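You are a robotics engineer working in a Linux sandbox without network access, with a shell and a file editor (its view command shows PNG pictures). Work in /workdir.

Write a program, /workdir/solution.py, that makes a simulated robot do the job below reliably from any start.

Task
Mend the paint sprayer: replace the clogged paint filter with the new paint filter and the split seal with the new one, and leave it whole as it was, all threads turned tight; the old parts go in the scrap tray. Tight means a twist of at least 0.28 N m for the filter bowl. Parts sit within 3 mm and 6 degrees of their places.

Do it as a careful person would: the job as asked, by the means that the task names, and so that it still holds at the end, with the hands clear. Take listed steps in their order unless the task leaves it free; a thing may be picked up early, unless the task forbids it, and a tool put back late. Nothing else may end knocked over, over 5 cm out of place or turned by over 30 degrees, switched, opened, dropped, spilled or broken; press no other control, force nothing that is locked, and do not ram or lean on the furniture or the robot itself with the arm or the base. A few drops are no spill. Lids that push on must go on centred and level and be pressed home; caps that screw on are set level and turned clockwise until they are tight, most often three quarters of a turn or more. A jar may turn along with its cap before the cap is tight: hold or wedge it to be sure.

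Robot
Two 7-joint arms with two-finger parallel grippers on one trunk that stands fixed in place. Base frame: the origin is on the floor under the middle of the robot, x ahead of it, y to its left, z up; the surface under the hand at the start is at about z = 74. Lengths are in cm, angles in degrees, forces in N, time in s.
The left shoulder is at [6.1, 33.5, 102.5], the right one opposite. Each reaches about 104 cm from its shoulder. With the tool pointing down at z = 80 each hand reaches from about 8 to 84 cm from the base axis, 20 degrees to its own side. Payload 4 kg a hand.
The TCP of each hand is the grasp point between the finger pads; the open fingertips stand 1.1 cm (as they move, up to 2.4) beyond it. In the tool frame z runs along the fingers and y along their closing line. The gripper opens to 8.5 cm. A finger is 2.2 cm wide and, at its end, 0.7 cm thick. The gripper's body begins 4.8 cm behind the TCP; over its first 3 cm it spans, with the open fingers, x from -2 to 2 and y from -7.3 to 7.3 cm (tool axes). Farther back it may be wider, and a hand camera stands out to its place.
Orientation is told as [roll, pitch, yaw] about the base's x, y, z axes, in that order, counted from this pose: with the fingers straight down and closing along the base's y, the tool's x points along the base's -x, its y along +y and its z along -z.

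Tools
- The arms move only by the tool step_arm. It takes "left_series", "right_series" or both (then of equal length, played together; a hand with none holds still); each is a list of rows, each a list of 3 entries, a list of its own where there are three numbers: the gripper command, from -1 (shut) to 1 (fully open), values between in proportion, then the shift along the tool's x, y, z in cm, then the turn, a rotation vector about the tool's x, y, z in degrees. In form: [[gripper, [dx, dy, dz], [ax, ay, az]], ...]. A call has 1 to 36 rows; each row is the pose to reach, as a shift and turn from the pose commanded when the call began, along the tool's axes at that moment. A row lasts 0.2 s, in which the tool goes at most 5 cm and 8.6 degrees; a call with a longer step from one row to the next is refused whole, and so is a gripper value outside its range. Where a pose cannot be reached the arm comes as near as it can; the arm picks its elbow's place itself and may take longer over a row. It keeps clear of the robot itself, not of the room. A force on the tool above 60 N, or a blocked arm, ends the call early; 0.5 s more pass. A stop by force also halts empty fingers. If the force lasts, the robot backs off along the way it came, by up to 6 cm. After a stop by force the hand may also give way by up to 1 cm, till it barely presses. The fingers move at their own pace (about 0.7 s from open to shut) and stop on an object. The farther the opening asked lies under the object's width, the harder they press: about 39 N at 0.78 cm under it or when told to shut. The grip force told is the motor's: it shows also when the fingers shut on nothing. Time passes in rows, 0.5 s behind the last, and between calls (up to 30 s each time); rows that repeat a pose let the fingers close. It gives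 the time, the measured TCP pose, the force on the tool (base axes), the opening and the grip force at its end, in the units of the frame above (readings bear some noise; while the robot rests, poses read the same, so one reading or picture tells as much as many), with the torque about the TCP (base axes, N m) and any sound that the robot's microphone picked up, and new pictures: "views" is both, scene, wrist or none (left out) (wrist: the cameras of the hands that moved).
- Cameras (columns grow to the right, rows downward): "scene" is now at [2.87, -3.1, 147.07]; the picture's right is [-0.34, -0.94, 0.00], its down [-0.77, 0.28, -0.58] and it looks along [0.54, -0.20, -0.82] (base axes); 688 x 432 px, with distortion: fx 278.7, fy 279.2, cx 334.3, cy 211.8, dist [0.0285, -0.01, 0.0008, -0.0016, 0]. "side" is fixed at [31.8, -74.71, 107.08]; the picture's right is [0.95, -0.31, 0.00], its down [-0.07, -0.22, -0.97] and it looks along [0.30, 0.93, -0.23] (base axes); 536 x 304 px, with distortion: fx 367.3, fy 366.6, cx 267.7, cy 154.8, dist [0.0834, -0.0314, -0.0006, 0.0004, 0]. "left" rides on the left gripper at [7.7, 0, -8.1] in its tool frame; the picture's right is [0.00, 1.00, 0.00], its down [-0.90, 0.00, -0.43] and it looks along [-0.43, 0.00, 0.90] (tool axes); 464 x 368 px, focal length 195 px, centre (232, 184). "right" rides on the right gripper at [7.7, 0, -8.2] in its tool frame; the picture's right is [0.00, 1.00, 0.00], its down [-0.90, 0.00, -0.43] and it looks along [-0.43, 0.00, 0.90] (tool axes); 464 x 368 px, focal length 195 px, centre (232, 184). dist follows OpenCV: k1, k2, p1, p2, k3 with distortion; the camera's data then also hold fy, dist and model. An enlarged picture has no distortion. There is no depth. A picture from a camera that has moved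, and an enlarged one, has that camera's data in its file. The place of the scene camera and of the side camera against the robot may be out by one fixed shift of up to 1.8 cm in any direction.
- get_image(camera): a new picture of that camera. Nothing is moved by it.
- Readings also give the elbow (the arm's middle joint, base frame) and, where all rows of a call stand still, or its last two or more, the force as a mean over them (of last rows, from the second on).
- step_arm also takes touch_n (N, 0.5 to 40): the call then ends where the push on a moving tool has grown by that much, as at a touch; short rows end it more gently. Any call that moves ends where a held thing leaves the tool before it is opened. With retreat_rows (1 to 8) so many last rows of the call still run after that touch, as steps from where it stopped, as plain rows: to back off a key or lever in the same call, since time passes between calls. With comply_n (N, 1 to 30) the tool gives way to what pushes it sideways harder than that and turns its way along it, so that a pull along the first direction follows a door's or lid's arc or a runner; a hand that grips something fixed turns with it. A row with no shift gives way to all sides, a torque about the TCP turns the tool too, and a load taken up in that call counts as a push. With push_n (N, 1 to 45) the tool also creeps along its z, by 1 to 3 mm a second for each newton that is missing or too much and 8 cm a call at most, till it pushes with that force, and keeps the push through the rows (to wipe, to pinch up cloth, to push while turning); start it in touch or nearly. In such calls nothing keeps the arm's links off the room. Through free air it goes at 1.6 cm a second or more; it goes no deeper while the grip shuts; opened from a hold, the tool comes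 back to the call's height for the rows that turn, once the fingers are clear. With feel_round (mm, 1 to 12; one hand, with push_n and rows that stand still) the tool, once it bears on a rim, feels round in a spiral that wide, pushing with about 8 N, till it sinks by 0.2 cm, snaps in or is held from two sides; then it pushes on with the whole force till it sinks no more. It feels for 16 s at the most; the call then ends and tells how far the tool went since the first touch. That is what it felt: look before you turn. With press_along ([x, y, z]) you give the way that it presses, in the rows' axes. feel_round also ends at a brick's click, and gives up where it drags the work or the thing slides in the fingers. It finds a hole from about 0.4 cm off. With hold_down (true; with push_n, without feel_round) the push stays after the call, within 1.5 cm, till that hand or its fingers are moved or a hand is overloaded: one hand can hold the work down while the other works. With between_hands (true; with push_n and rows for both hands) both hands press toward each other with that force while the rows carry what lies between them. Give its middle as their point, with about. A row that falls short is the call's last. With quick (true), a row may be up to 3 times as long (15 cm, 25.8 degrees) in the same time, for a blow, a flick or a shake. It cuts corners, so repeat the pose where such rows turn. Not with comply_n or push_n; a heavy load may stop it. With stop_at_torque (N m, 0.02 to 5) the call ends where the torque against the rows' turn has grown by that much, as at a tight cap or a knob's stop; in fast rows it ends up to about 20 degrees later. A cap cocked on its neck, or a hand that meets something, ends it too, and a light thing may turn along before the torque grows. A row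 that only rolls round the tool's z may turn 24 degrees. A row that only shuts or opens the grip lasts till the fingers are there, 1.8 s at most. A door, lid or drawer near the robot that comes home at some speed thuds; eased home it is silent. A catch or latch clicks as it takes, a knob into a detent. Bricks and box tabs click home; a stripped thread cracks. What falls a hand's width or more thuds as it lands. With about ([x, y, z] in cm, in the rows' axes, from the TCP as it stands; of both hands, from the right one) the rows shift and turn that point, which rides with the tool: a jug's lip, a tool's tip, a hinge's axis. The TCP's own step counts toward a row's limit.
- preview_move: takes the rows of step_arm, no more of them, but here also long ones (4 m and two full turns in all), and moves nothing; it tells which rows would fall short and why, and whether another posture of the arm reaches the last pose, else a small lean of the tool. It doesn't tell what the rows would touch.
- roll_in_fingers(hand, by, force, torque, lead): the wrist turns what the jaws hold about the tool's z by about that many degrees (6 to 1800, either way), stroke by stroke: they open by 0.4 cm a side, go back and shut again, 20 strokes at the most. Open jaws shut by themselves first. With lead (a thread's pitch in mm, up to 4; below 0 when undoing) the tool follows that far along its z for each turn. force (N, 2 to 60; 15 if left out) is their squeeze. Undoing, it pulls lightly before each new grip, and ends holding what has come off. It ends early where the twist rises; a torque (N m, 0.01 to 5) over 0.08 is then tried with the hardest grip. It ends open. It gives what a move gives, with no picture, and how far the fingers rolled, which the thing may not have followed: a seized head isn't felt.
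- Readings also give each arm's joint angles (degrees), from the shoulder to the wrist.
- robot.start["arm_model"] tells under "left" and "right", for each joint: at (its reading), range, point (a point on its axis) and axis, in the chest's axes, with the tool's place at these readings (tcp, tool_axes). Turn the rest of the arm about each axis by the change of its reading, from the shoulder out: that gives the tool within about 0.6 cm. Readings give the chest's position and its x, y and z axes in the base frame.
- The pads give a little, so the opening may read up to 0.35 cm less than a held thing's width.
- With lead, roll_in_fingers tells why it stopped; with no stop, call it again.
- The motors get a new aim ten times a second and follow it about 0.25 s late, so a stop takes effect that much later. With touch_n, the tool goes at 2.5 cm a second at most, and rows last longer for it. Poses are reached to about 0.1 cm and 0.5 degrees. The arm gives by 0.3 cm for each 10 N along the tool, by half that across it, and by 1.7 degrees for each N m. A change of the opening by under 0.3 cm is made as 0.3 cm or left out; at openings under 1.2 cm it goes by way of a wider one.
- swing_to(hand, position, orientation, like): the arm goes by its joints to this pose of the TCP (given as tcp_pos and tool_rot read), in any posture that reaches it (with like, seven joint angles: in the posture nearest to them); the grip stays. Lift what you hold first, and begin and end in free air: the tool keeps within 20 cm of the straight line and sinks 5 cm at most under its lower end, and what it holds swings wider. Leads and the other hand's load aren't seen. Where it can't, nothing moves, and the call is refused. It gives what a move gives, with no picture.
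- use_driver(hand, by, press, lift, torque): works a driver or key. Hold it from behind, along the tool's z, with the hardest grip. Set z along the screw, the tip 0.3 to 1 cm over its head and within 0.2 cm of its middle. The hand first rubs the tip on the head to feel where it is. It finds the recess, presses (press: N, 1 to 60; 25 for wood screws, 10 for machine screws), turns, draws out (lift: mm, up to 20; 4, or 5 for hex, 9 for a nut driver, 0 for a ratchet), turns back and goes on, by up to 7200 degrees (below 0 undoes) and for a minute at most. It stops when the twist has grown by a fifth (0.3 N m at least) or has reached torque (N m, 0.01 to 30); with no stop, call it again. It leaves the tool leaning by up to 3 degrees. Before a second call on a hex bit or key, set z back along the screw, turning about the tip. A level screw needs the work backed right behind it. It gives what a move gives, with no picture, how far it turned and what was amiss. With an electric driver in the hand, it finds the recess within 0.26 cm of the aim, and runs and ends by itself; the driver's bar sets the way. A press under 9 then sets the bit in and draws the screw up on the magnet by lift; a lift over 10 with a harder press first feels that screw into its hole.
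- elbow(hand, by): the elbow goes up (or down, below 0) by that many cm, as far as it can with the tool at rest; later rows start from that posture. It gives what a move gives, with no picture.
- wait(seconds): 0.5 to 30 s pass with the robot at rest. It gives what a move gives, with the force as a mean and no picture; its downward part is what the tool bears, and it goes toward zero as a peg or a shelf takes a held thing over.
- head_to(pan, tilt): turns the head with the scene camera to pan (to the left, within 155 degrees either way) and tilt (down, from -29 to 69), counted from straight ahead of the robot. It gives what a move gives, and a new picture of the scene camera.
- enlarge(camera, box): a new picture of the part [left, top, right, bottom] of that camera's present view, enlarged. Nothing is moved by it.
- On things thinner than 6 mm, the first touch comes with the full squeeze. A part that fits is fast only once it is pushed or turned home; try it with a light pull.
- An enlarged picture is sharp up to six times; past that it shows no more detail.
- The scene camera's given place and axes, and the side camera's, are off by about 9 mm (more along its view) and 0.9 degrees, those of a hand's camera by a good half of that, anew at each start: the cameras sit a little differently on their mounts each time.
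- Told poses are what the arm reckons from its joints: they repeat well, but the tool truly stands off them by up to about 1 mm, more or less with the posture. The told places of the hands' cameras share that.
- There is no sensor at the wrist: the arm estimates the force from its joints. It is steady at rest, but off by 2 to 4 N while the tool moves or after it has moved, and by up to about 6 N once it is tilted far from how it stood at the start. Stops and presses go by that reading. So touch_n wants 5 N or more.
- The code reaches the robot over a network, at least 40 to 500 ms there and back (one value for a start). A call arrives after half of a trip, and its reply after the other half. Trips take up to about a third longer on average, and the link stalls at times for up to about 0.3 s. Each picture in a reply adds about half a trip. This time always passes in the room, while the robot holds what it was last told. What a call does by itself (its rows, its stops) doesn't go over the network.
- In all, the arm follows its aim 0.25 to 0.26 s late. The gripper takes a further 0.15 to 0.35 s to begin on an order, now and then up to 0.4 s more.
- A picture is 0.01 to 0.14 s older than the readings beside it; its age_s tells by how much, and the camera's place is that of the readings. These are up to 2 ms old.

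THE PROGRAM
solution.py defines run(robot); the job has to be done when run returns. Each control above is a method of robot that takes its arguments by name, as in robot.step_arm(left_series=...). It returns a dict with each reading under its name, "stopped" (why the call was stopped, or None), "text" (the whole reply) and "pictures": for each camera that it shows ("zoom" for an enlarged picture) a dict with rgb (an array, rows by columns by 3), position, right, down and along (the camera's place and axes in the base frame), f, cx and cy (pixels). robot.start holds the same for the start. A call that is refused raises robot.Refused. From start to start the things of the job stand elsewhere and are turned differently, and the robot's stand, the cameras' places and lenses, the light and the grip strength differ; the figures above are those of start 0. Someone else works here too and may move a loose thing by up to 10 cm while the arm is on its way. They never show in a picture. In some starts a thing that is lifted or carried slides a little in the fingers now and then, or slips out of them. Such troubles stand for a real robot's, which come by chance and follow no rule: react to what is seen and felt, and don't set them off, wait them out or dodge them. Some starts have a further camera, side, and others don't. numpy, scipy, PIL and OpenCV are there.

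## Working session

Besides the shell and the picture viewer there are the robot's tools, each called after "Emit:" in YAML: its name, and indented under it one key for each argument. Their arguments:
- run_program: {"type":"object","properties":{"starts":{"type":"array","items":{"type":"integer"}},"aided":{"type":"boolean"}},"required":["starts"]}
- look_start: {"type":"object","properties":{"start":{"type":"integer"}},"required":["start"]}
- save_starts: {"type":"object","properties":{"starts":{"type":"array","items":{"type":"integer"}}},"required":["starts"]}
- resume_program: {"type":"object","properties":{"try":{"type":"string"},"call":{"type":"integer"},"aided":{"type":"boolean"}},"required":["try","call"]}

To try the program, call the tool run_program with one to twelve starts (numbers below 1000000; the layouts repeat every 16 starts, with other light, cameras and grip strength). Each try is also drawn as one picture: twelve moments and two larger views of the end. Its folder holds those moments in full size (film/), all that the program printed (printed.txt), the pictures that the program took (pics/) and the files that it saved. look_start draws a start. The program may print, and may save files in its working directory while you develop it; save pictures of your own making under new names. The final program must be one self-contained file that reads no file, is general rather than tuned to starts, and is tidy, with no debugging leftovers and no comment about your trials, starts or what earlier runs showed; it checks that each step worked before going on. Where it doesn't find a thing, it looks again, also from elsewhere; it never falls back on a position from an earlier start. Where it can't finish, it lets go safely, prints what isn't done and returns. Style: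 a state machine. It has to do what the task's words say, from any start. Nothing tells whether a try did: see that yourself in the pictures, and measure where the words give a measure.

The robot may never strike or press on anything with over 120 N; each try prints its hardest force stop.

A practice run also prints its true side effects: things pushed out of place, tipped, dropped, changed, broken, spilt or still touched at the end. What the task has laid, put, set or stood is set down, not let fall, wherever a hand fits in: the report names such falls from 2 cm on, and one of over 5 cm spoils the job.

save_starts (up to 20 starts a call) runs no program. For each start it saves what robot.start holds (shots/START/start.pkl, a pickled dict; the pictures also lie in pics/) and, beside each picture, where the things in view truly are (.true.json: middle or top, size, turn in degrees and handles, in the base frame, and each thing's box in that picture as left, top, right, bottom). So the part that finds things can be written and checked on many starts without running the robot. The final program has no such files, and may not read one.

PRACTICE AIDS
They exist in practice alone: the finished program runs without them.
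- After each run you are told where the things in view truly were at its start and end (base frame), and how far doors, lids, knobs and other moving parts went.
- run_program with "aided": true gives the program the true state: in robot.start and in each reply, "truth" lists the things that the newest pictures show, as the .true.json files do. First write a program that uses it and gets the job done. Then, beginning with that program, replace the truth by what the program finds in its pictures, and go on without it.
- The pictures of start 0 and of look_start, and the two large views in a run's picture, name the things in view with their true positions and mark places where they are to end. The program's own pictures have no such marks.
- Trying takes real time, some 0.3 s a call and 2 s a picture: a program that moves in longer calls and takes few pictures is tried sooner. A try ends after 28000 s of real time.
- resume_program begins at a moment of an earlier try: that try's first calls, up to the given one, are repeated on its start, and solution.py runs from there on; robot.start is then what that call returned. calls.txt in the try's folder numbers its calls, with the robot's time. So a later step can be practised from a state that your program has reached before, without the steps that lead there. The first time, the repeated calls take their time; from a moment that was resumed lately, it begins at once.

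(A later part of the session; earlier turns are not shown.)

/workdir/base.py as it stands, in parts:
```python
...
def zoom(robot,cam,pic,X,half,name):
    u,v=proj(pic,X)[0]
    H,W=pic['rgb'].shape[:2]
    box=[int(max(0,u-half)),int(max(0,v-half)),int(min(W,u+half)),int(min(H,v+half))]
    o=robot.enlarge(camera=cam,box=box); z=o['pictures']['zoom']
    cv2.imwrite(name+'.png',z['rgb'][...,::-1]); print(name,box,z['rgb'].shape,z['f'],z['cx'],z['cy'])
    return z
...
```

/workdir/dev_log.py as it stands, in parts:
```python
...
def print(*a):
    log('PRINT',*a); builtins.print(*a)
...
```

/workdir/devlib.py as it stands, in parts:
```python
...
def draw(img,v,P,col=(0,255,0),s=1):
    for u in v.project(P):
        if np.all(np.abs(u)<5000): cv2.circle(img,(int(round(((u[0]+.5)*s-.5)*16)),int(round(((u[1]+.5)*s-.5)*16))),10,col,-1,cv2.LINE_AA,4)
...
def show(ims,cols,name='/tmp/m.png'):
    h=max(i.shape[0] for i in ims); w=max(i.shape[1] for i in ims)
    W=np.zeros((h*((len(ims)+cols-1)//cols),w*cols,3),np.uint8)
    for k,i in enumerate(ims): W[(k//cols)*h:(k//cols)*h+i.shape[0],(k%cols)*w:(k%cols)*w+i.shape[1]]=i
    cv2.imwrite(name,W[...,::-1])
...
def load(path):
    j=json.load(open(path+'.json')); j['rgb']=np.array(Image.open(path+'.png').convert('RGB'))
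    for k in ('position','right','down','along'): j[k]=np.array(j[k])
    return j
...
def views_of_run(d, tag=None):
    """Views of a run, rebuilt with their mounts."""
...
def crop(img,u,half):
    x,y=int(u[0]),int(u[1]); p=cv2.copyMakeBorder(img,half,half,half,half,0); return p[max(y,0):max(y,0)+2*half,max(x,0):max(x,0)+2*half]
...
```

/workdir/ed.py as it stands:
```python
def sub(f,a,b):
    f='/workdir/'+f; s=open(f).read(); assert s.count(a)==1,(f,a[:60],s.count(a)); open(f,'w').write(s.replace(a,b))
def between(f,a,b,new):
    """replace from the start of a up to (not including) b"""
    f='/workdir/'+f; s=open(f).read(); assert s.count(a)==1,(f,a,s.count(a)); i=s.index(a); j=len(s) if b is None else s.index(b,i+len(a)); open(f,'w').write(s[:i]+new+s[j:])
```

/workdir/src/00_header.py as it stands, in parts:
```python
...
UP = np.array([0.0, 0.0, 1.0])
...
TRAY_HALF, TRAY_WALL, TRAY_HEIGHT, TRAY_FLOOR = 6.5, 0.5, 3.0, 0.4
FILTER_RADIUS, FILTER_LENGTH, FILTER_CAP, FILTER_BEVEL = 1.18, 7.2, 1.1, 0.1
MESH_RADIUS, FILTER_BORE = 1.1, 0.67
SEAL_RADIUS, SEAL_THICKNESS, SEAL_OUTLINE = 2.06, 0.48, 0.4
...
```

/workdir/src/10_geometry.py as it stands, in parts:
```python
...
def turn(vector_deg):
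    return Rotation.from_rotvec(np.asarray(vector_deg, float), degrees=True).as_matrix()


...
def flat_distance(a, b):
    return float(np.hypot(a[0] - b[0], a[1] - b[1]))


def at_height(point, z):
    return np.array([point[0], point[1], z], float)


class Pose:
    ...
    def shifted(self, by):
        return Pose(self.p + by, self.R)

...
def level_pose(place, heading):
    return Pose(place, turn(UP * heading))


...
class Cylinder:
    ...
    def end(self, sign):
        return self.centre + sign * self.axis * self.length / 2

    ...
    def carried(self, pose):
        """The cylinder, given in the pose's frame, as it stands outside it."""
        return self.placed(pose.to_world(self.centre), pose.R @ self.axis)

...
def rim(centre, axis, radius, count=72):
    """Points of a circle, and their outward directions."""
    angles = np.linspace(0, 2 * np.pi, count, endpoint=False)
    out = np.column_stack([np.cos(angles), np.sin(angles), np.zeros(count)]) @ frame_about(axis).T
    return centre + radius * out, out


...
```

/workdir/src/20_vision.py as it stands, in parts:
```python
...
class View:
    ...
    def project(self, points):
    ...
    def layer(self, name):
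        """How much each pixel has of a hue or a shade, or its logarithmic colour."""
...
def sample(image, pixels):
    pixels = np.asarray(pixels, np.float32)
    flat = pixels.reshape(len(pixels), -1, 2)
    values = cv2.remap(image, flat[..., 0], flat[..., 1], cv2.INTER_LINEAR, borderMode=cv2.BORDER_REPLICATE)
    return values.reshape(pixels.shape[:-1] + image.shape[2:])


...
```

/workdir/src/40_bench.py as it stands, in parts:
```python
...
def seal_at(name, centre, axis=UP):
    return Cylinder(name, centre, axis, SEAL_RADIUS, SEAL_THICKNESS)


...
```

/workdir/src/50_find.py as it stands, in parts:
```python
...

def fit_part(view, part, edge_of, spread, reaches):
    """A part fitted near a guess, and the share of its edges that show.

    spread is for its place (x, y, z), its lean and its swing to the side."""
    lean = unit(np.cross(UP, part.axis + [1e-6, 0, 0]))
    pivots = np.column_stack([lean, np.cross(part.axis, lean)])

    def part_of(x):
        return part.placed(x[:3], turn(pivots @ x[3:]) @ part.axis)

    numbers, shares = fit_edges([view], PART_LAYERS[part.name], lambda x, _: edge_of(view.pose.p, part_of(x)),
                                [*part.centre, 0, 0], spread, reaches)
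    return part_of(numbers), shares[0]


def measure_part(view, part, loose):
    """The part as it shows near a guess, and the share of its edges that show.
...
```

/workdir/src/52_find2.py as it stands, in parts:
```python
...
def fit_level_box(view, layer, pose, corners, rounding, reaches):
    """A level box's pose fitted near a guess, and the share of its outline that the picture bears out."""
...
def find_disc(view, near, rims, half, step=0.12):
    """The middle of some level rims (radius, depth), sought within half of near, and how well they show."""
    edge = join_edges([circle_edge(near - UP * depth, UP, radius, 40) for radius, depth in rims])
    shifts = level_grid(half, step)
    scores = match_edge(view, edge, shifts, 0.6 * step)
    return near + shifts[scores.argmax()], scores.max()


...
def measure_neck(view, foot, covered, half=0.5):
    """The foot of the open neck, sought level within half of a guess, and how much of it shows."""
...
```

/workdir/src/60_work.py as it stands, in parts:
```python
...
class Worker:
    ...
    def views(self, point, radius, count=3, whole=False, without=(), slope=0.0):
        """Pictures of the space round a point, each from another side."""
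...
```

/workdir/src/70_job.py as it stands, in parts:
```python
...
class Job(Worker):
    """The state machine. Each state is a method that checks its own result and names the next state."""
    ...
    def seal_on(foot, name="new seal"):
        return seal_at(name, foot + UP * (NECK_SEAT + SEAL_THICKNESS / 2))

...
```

View /tmp/m.png

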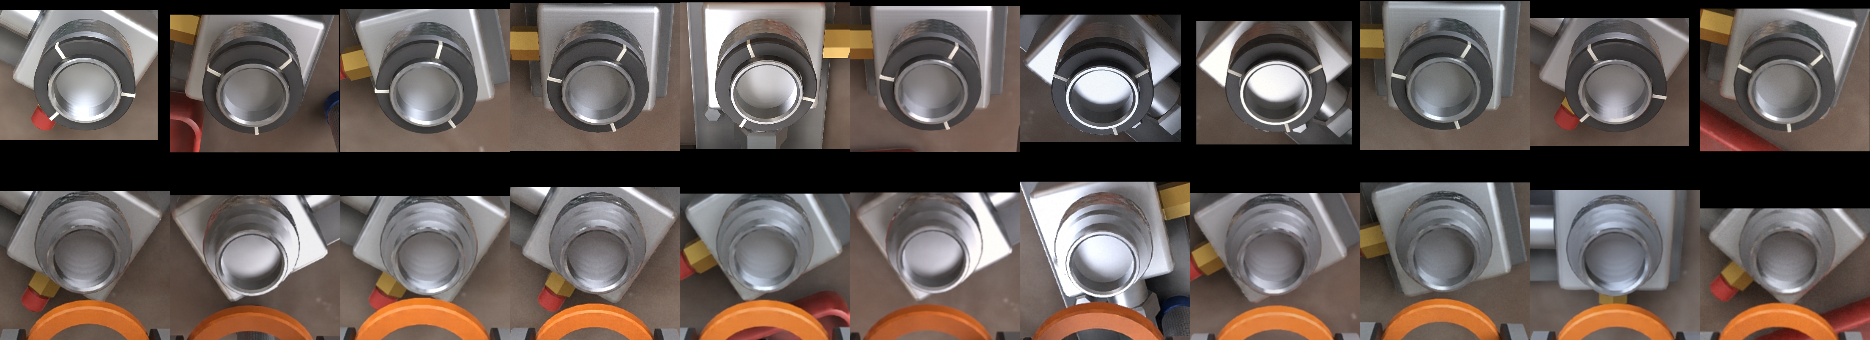

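```bash
cd /workdir && python - <<'E'
from ed import *
sub('src/50_find.py','def fit_part(','''def cracks_of(view, seal):
    """How clearly the three pale cracks of the old seal show; one of them may be hidden."""
    face = rim(seal.end(1), seal.axis, SEAL_RADIUS - 0.25, 120)[0]
    shade = sample(view.layer("pale"), view.project(face))
    ridge = shade - np.maximum(np.roll(shade, 4), np.roll(shade, -4))
    ridge = np.max([np.roll(ridge, k) for k in (-1, 0, 1)], axis=0)
    return np.sort(ridge.reshape(3, -1), axis=0)[1].max()


def fit_part(''')
E
cat > t19.py <<'E'
from devlib import *
import devlib; devlib.log=lambda *a:None
D=[d for d in sorted(glob.glob('runs/027_*')+glob.glob('runs/023_*')) if os.path.exists(d+'/views.jsonl')]
P=[];N=[];P2=[];N2=[];T=[]
for d in D:
    A=views_of_run(d); foot=at_height(A[3].truth['filter bowl']['centre'],74)
    R=[v for v in A if 'take/reach_for' in v.r['tag']]; B=[v for v in A if 'sight_seal' in v.r['tag']]
    disc=lambda v:find_disc(v,foot+UP*14,((FILTER_RADIUS,0),(FILTER_BORE,0)),.6,.06)[1]
    if R: P2.append(disc(R[0]))
    if len(R)>1:
        f,s=measure_neck(R[1],foot,True); P.append((cracks_of(R[1],Job.seal_on(f)),s)); N2.append(disc(R[1]))
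    if B:
        f,s=measure_neck(B[0],foot,True); N.append((cracks_of(B[0],Job.seal_on(f)),s)); N2.append(disc(B[0]))
    for v in [v for v in A if 'scrap_seal/scrap' in v.r['tag']][1:]:
        p,s=measure_part(v,seal_at('old seal',v.truth['split seal']['centre']),True); T.append((cracks_of(v,p),s))
for x in (P,N,T): print(np.sort(np.array(x),0).T)
print(np.sort(P2),np.sort(N2))
E
python t19.py
```

```text
[[0.68 0.7  0.72 0.78 0.86 0.88 0.88 0.89 0.89 0.89 0.9  0.91 0.91 0.92 0.92 0.92 0.92 0.93 0.93 0.94 0.96 0.99]
 [0.53 0.6  0.6  0.61 0.62 0.63 0.63 0.63 0.64 0.65 0.67 0.68 0.69 0.69 0.7  0.71 0.72 0.77 0.78 0.83 0.89 0.91]]
[[0.   0.01 0.01 0.02 0.02 0.03 0.03 0.03 0.03 0.03 0.03 0.03 0.04 0.04 0.04 0.05 0.06 0.07]
 [0.65 0.65 0.65 0.69 0.7  0.72 0.73 0.74 0.74 0.76 0.78 0.79 0.81 0.88 0.9  0.9  0.91 0.92]]
[[0.02 0.81 0.84 0.85 0.89 0.9  0.9  0.92 0.92 0.93 0.94 0.95 0.95 0.95 0.95 0.97 0.98 0.98]
 [0.68 0.9  0.93 0.94 0.94 0.96 0.96 0.96 0.96 0.96 0.96 0.96 0.96 0.96 0.97 0.97 0.97 0.97]]
[0.43 0.72 0.73 0.73 0.73 0.74 0.74 0.74 0.75 0.75 0.75 0.76 0.76 0.76 0.77 0.77 0.77 0.78 0.78 0.78 0.79 0.8  0.82] [0.   0.   0.   0.   0.   0.   0.   0.   0.   0.   0.   0.   0.   0.   0.   0.   0.   0.   0.01 0.01 0.01 0.02 0.24 0.25 0.26 0.26 0.27 0.27 0.29 0.3  0.31 0.33 0.33
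 0.34 0.34 0.35 0.37 0.42 0.43 0.5 ]
```

```bash
cd /workdir && cat > t19.py <<'E'
from devlib import *
import devlib; devlib.log=lambda *a:None
D=[d for d in sorted(glob.glob('runs/027_*')+glob.glob('runs/023_*')) if os.path.exists(d+'/views.jsonl')]
ims=[]
for d in D:
    A=views_of_run(d); foot=at_height(A[3].truth['filter bowl']['centre'],74)
    R=[v for v in A if 'take/reach_for' in v.r['tag']]
    disc=lambda v:find_disc(v,foot+UP*14,((FILTER_RADIUS,0),(FILTER_BORE,0)),.6,.06)[1]
    if R and disc(R[0])<.6: ims.append(R[0].rgb); print(d,'disc',R[0].truth['clogged paint filter'])
    if len(R)>1 and disc(R[1])>.4: ims.append(R[1].rgb); print(d,'negdisc')
    for v in [v for v in A if 'scrap_seal/scrap' in v.r['tag']][1:]:
        p,s=measure_part(v,seal_at('old seal',v.truth['split seal']['centre']),True)
        if cracks_of(v,p)<.3: im=v.rgb.copy(); draw(im,v,rim(p.end(1),p.axis,1.8)[0]); ims.append(im); print(d,v.truth['split seal'],p.centre,p.axis)
show(ims,4)
E
python t19.py
```

```text
runs/027_start117 {'name': 'split seal', 'centre': [53.4, -8.8, 74.6], 'size': [4.1, 4.1, 0.5], 'yaw': -105.0, 'tilt': 0, 'foot_top_z': [74.4, 74.9]} [53.33 -8.75 74.24] [0.06 0.22 0.97]
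runs/027_start119 disc {'name': 'clogged paint filter', 'centre': [59.0, 25.0, 84.4], 'size': [2.4, 2.4, 7.2], 'yaw': -90.0, 'tilt': 0, 'foot_top_z': [80.8, 88.0]}
```

View /tmp/m.png

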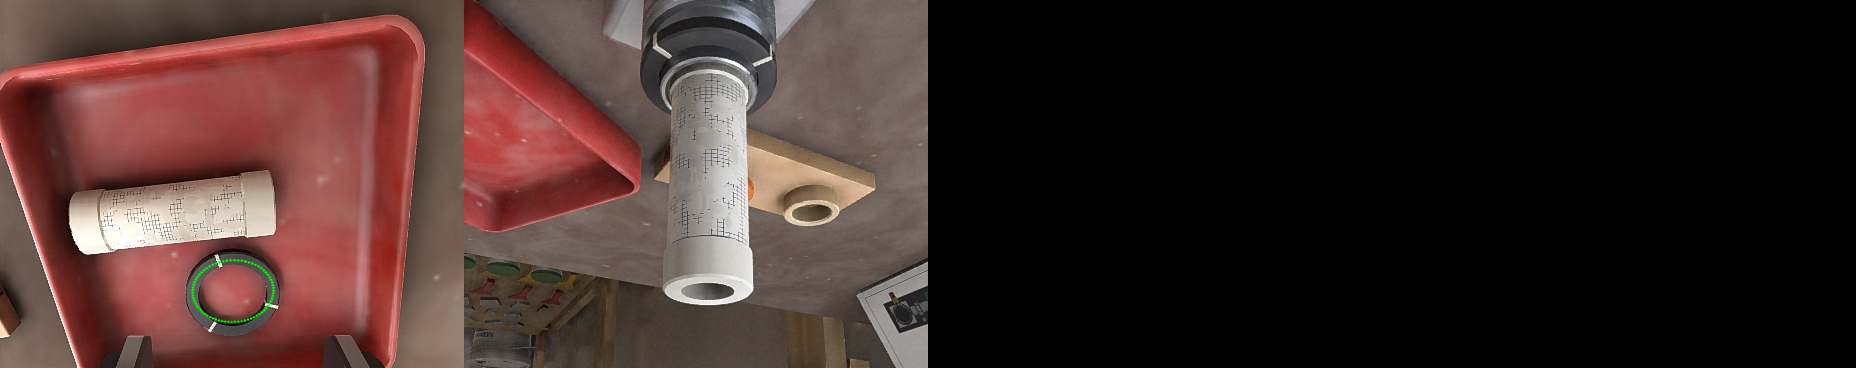

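```bash
cd /workdir && ls runs/027_start120/film; tail -5 runs/027_start120/calls.txt; python -c "
from PIL import Image
im=Image.open('runs/027_start120/film.png'); print(im.size); w,h=im.size; im.crop((0,int(h*0.58),w,h)).save('/tmp/m.png')"
```

```text
00_0s.png
01_14s.png
02_32s.png
03_45s.png
04_66s.png
05_84s.png
06_231s.png
07_272s.png
08_320s.png
09_355s.png
10_419s.png
11_485s.png
191 460.8 s step_arm
192 461.8 s step_arm
193 464.7 s step_arm
194 481.9 s step_arm
195 485.1 s step_arm
(1280, 1000)
```

View /tmp/m.png

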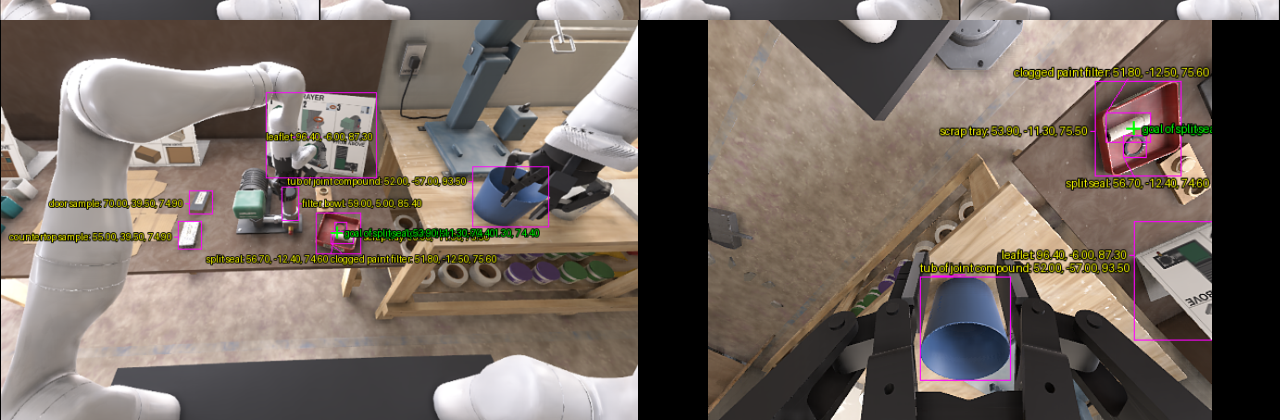

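```bash
cd /workdir && cat > t19.py <<'E'
from devlib import *
import devlib; devlib.log=lambda *a:None
D=[d for d in sorted(glob.glob('runs/027_*')) if os.path.exists(d+'/views.jsonl')]
rng=np.random.default_rng(1)
corners = (-TRAY_HALF, -TRAY_HALF, 0), (TRAY_HALF, TRAY_HALF, TRAY_HEIGHT)
ims=[]
for d in D:
    o=[]
    for v in [v for v in views_of_run(d) if '/scrap/look' in v.r['tag']][::2]:
        t=v.truth['scrap tray']; p=level_pose(at_height(t['centre'],74),t['yaw'])
        n,c,a=v.r['load']; v.blockers.append((filter_at if 'filter' in n else seal_at)(n,c,a).carried(v.tool))
        q,s=fit_level_box(v,'red',p,corners,0.2,(0.8,0.4,0.2)); neg=[]
        for r in (1.5,3,6,9):
            p2=p.shifted(r*turn(UP*rng.uniform(0,360))[0]); q2,s2=fit_level_box(v,'red',p2,corners,0.2,(0.8,0.4,0.2)); neg.append((round(s2,2),round(flat_distance(q2.p,p2.p),1)))
        o.append((round(s,2),round(flat_distance(q.p,p.p),2),[(float(a),float(b)) for a,b in neg]))
        if s<.6: ims.append(v.rgb)
    print(*o)
if ims: show(ims,4)
E
python t19.py
```

```text
(np.float64(0.81), 0.24, [(0.78, 1.4), (0.24, 1.0), (0.33, 0.9), (0.1, 2.1)]) (np.float64(0.91), 0.09, [(0.39, 0.8), (0.08, 1.0), (0.1, 0.5), (0.35, 0.1)])
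(np.float64(0.91), 0.57, [(0.91, 1.7), (0.45, 1.0), (0.53, 1.1), (0.36, 1.9)]) (np.float64(0.9), 0.25, [(0.49, 0.9), (0.38, 1.2), (0.15, 0.9), (0.05, 0.6)])
(np.float64(0.86), 0.41, [(0.89, 1.1), (0.34, 1.3), (0.3, 0.9), (0.3, 0.5)]) (np.float64(0.98), 0.16, [(0.62, 1.1), (0.44, 0.9), (0.05, 0.8), (0.07, 0.3)])
(np.float64(0.88), 0.36, [(0.9, 1.6), (0.88, 3.4), (0.34, 2.1), (0.27, 0.5)]) (np.float64(0.85), 0.17, [(0.46, 1.0), (0.65, 0.7), (0.27, 0.9), (0.22, 0.7)])
(np.float64(0.85), 0.39, [(0.62, 1.6), (0.33, 0.7), (0.22, 4.7), (0.38, 2.7)]) (np.float64(1.0), 0.16, [(0.55, 0.2), (0.32, 0.2), (0.05, 1.2), (0.1, 0.3)])
(np.float64(0.85), 0.47, [(0.68, 1.5), (0.32, 2.3), (0.22, 3.2), (0.19, 0.3)]) (np.float64(0.86), 0.2, [(0.59, 1.4), (0.33, 0.5), (0.15, 1.2), (0.06, 0.6)])
(np.float64(1.0), 0.04, [(0.98, 1.2), (0.56, 0.4), (0.1, 0.3), (0.38, 0.2)]) (np.float64(0.7), 0.06, [(0.44, 0.7), (0.3, 0.2), (0.06, 0.6), (0.47, 0.9)])
(np.float64(0.69), 0.28, [(0.44, 0.8), (0.54, 1.1), (0.05, 0.2), (0.0, 0.0)]) (np.float64(0.77), 0.23, [(0.38, 0.8), (0.17, 0.9), (0.06, 0.6), (0.17, 0.0)])
(np.float64(0.81), 0.27, [(0.82, 1.7), (0.45, 0.9), (0.18, 0.6), (0.23, 0.7)]) (np.float64(0.85), 0.11, [(0.62, 1.0), (0.39, 0.7), (0.04, 0.2), (0.0, 0.0)])
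(np.float64(0.82), 0.28, [(0.92, 1.7), (0.34, 1.7), (0.28, 2.8), (0.16, 0.6)]) (np.float64(0.91), 0.16, [(0.46, 0.6), (0.19, 0.6), (0.12, 0.6), (0.05, 0.4)])
(np.float64(0.42), 0.23, [(0.45, 0.9), (0.2, 1.0), (0.21, 0.4), (0.12, 1.0)]) (np.float64(0.65), 0.15, [(0.36, 0.2), (0.24, 0.2), (0.28, 0.4), (0.09, 1.1)])
```

```bash
cd /workdir && ls; ls runs | head -22; grep -l -i "poster\|leaflet" *.py notes* 2>/dev/null; python - <<'E'
import glob,json
for f in sorted(glob.glob('/workdir/runs/00[0-6]_*/pics/*zoom.json'))[:40]:
    j=json.load(open(f)); print(f[14:],[round(x) for x in j['position']],[round(x,2) for x in j['along']],round(j['f']))
E
```

```text
base.py
build.sh
collect.py
dev_job.py
dev_log.py
dev_util.py
devlib.py
ed.py
exp.py
meas1.py
meas2.py
meas3.py
meas4.py
meas5.py
meas6.py
mont.py
pics
resume.sh
runs
shots
solution.py
src
src_bak_027
start0
t1.py
t10.py
t11.py
t12.py
t13.py
t14.py
t15.py
t16.py
t17.py
t18.py
t19.py
t2.py
t3.py
t4.py
t5.py
t6.py
t7.py
t8.py
t9.py
002_start0
003_start0
004_start0
005_start0
006_start0
007_start0
008_start0
009_start0
011_start0
012_start0
013_start0
014_start0
015_start4
016_start4
017_start0
017_start1
017_start12
017_start13
017_start2
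017_start27
017_start3
017_start46
002_start0/pics/001_zoom.json [3, -3, 147] [0.54, -0.2, -0.82] 1014
002_start0/pics/002_zoom.json [32, -75, 107] [0.3, 0.93, -0.23] 1127
002_start0/pics/006_zoom.json [51, 0, 102] [0.87, -0.0, -0.49] 266
002_start0/pics/009_zoom.json [60, -7, 96] [0.43, -0.0, -0.9] 513
002_start0/pics/011_zoom.json [58, -14, 97] [0.26, 0.35, -0.9] 299
003_start0/pics/003_zoom.json [51, 5, 105] [0.43, 0.0, -0.9] 599
006_start0/pics/051_zoom.json [32, -75, 107] [0.3, 0.93, -0.23] 1250
```

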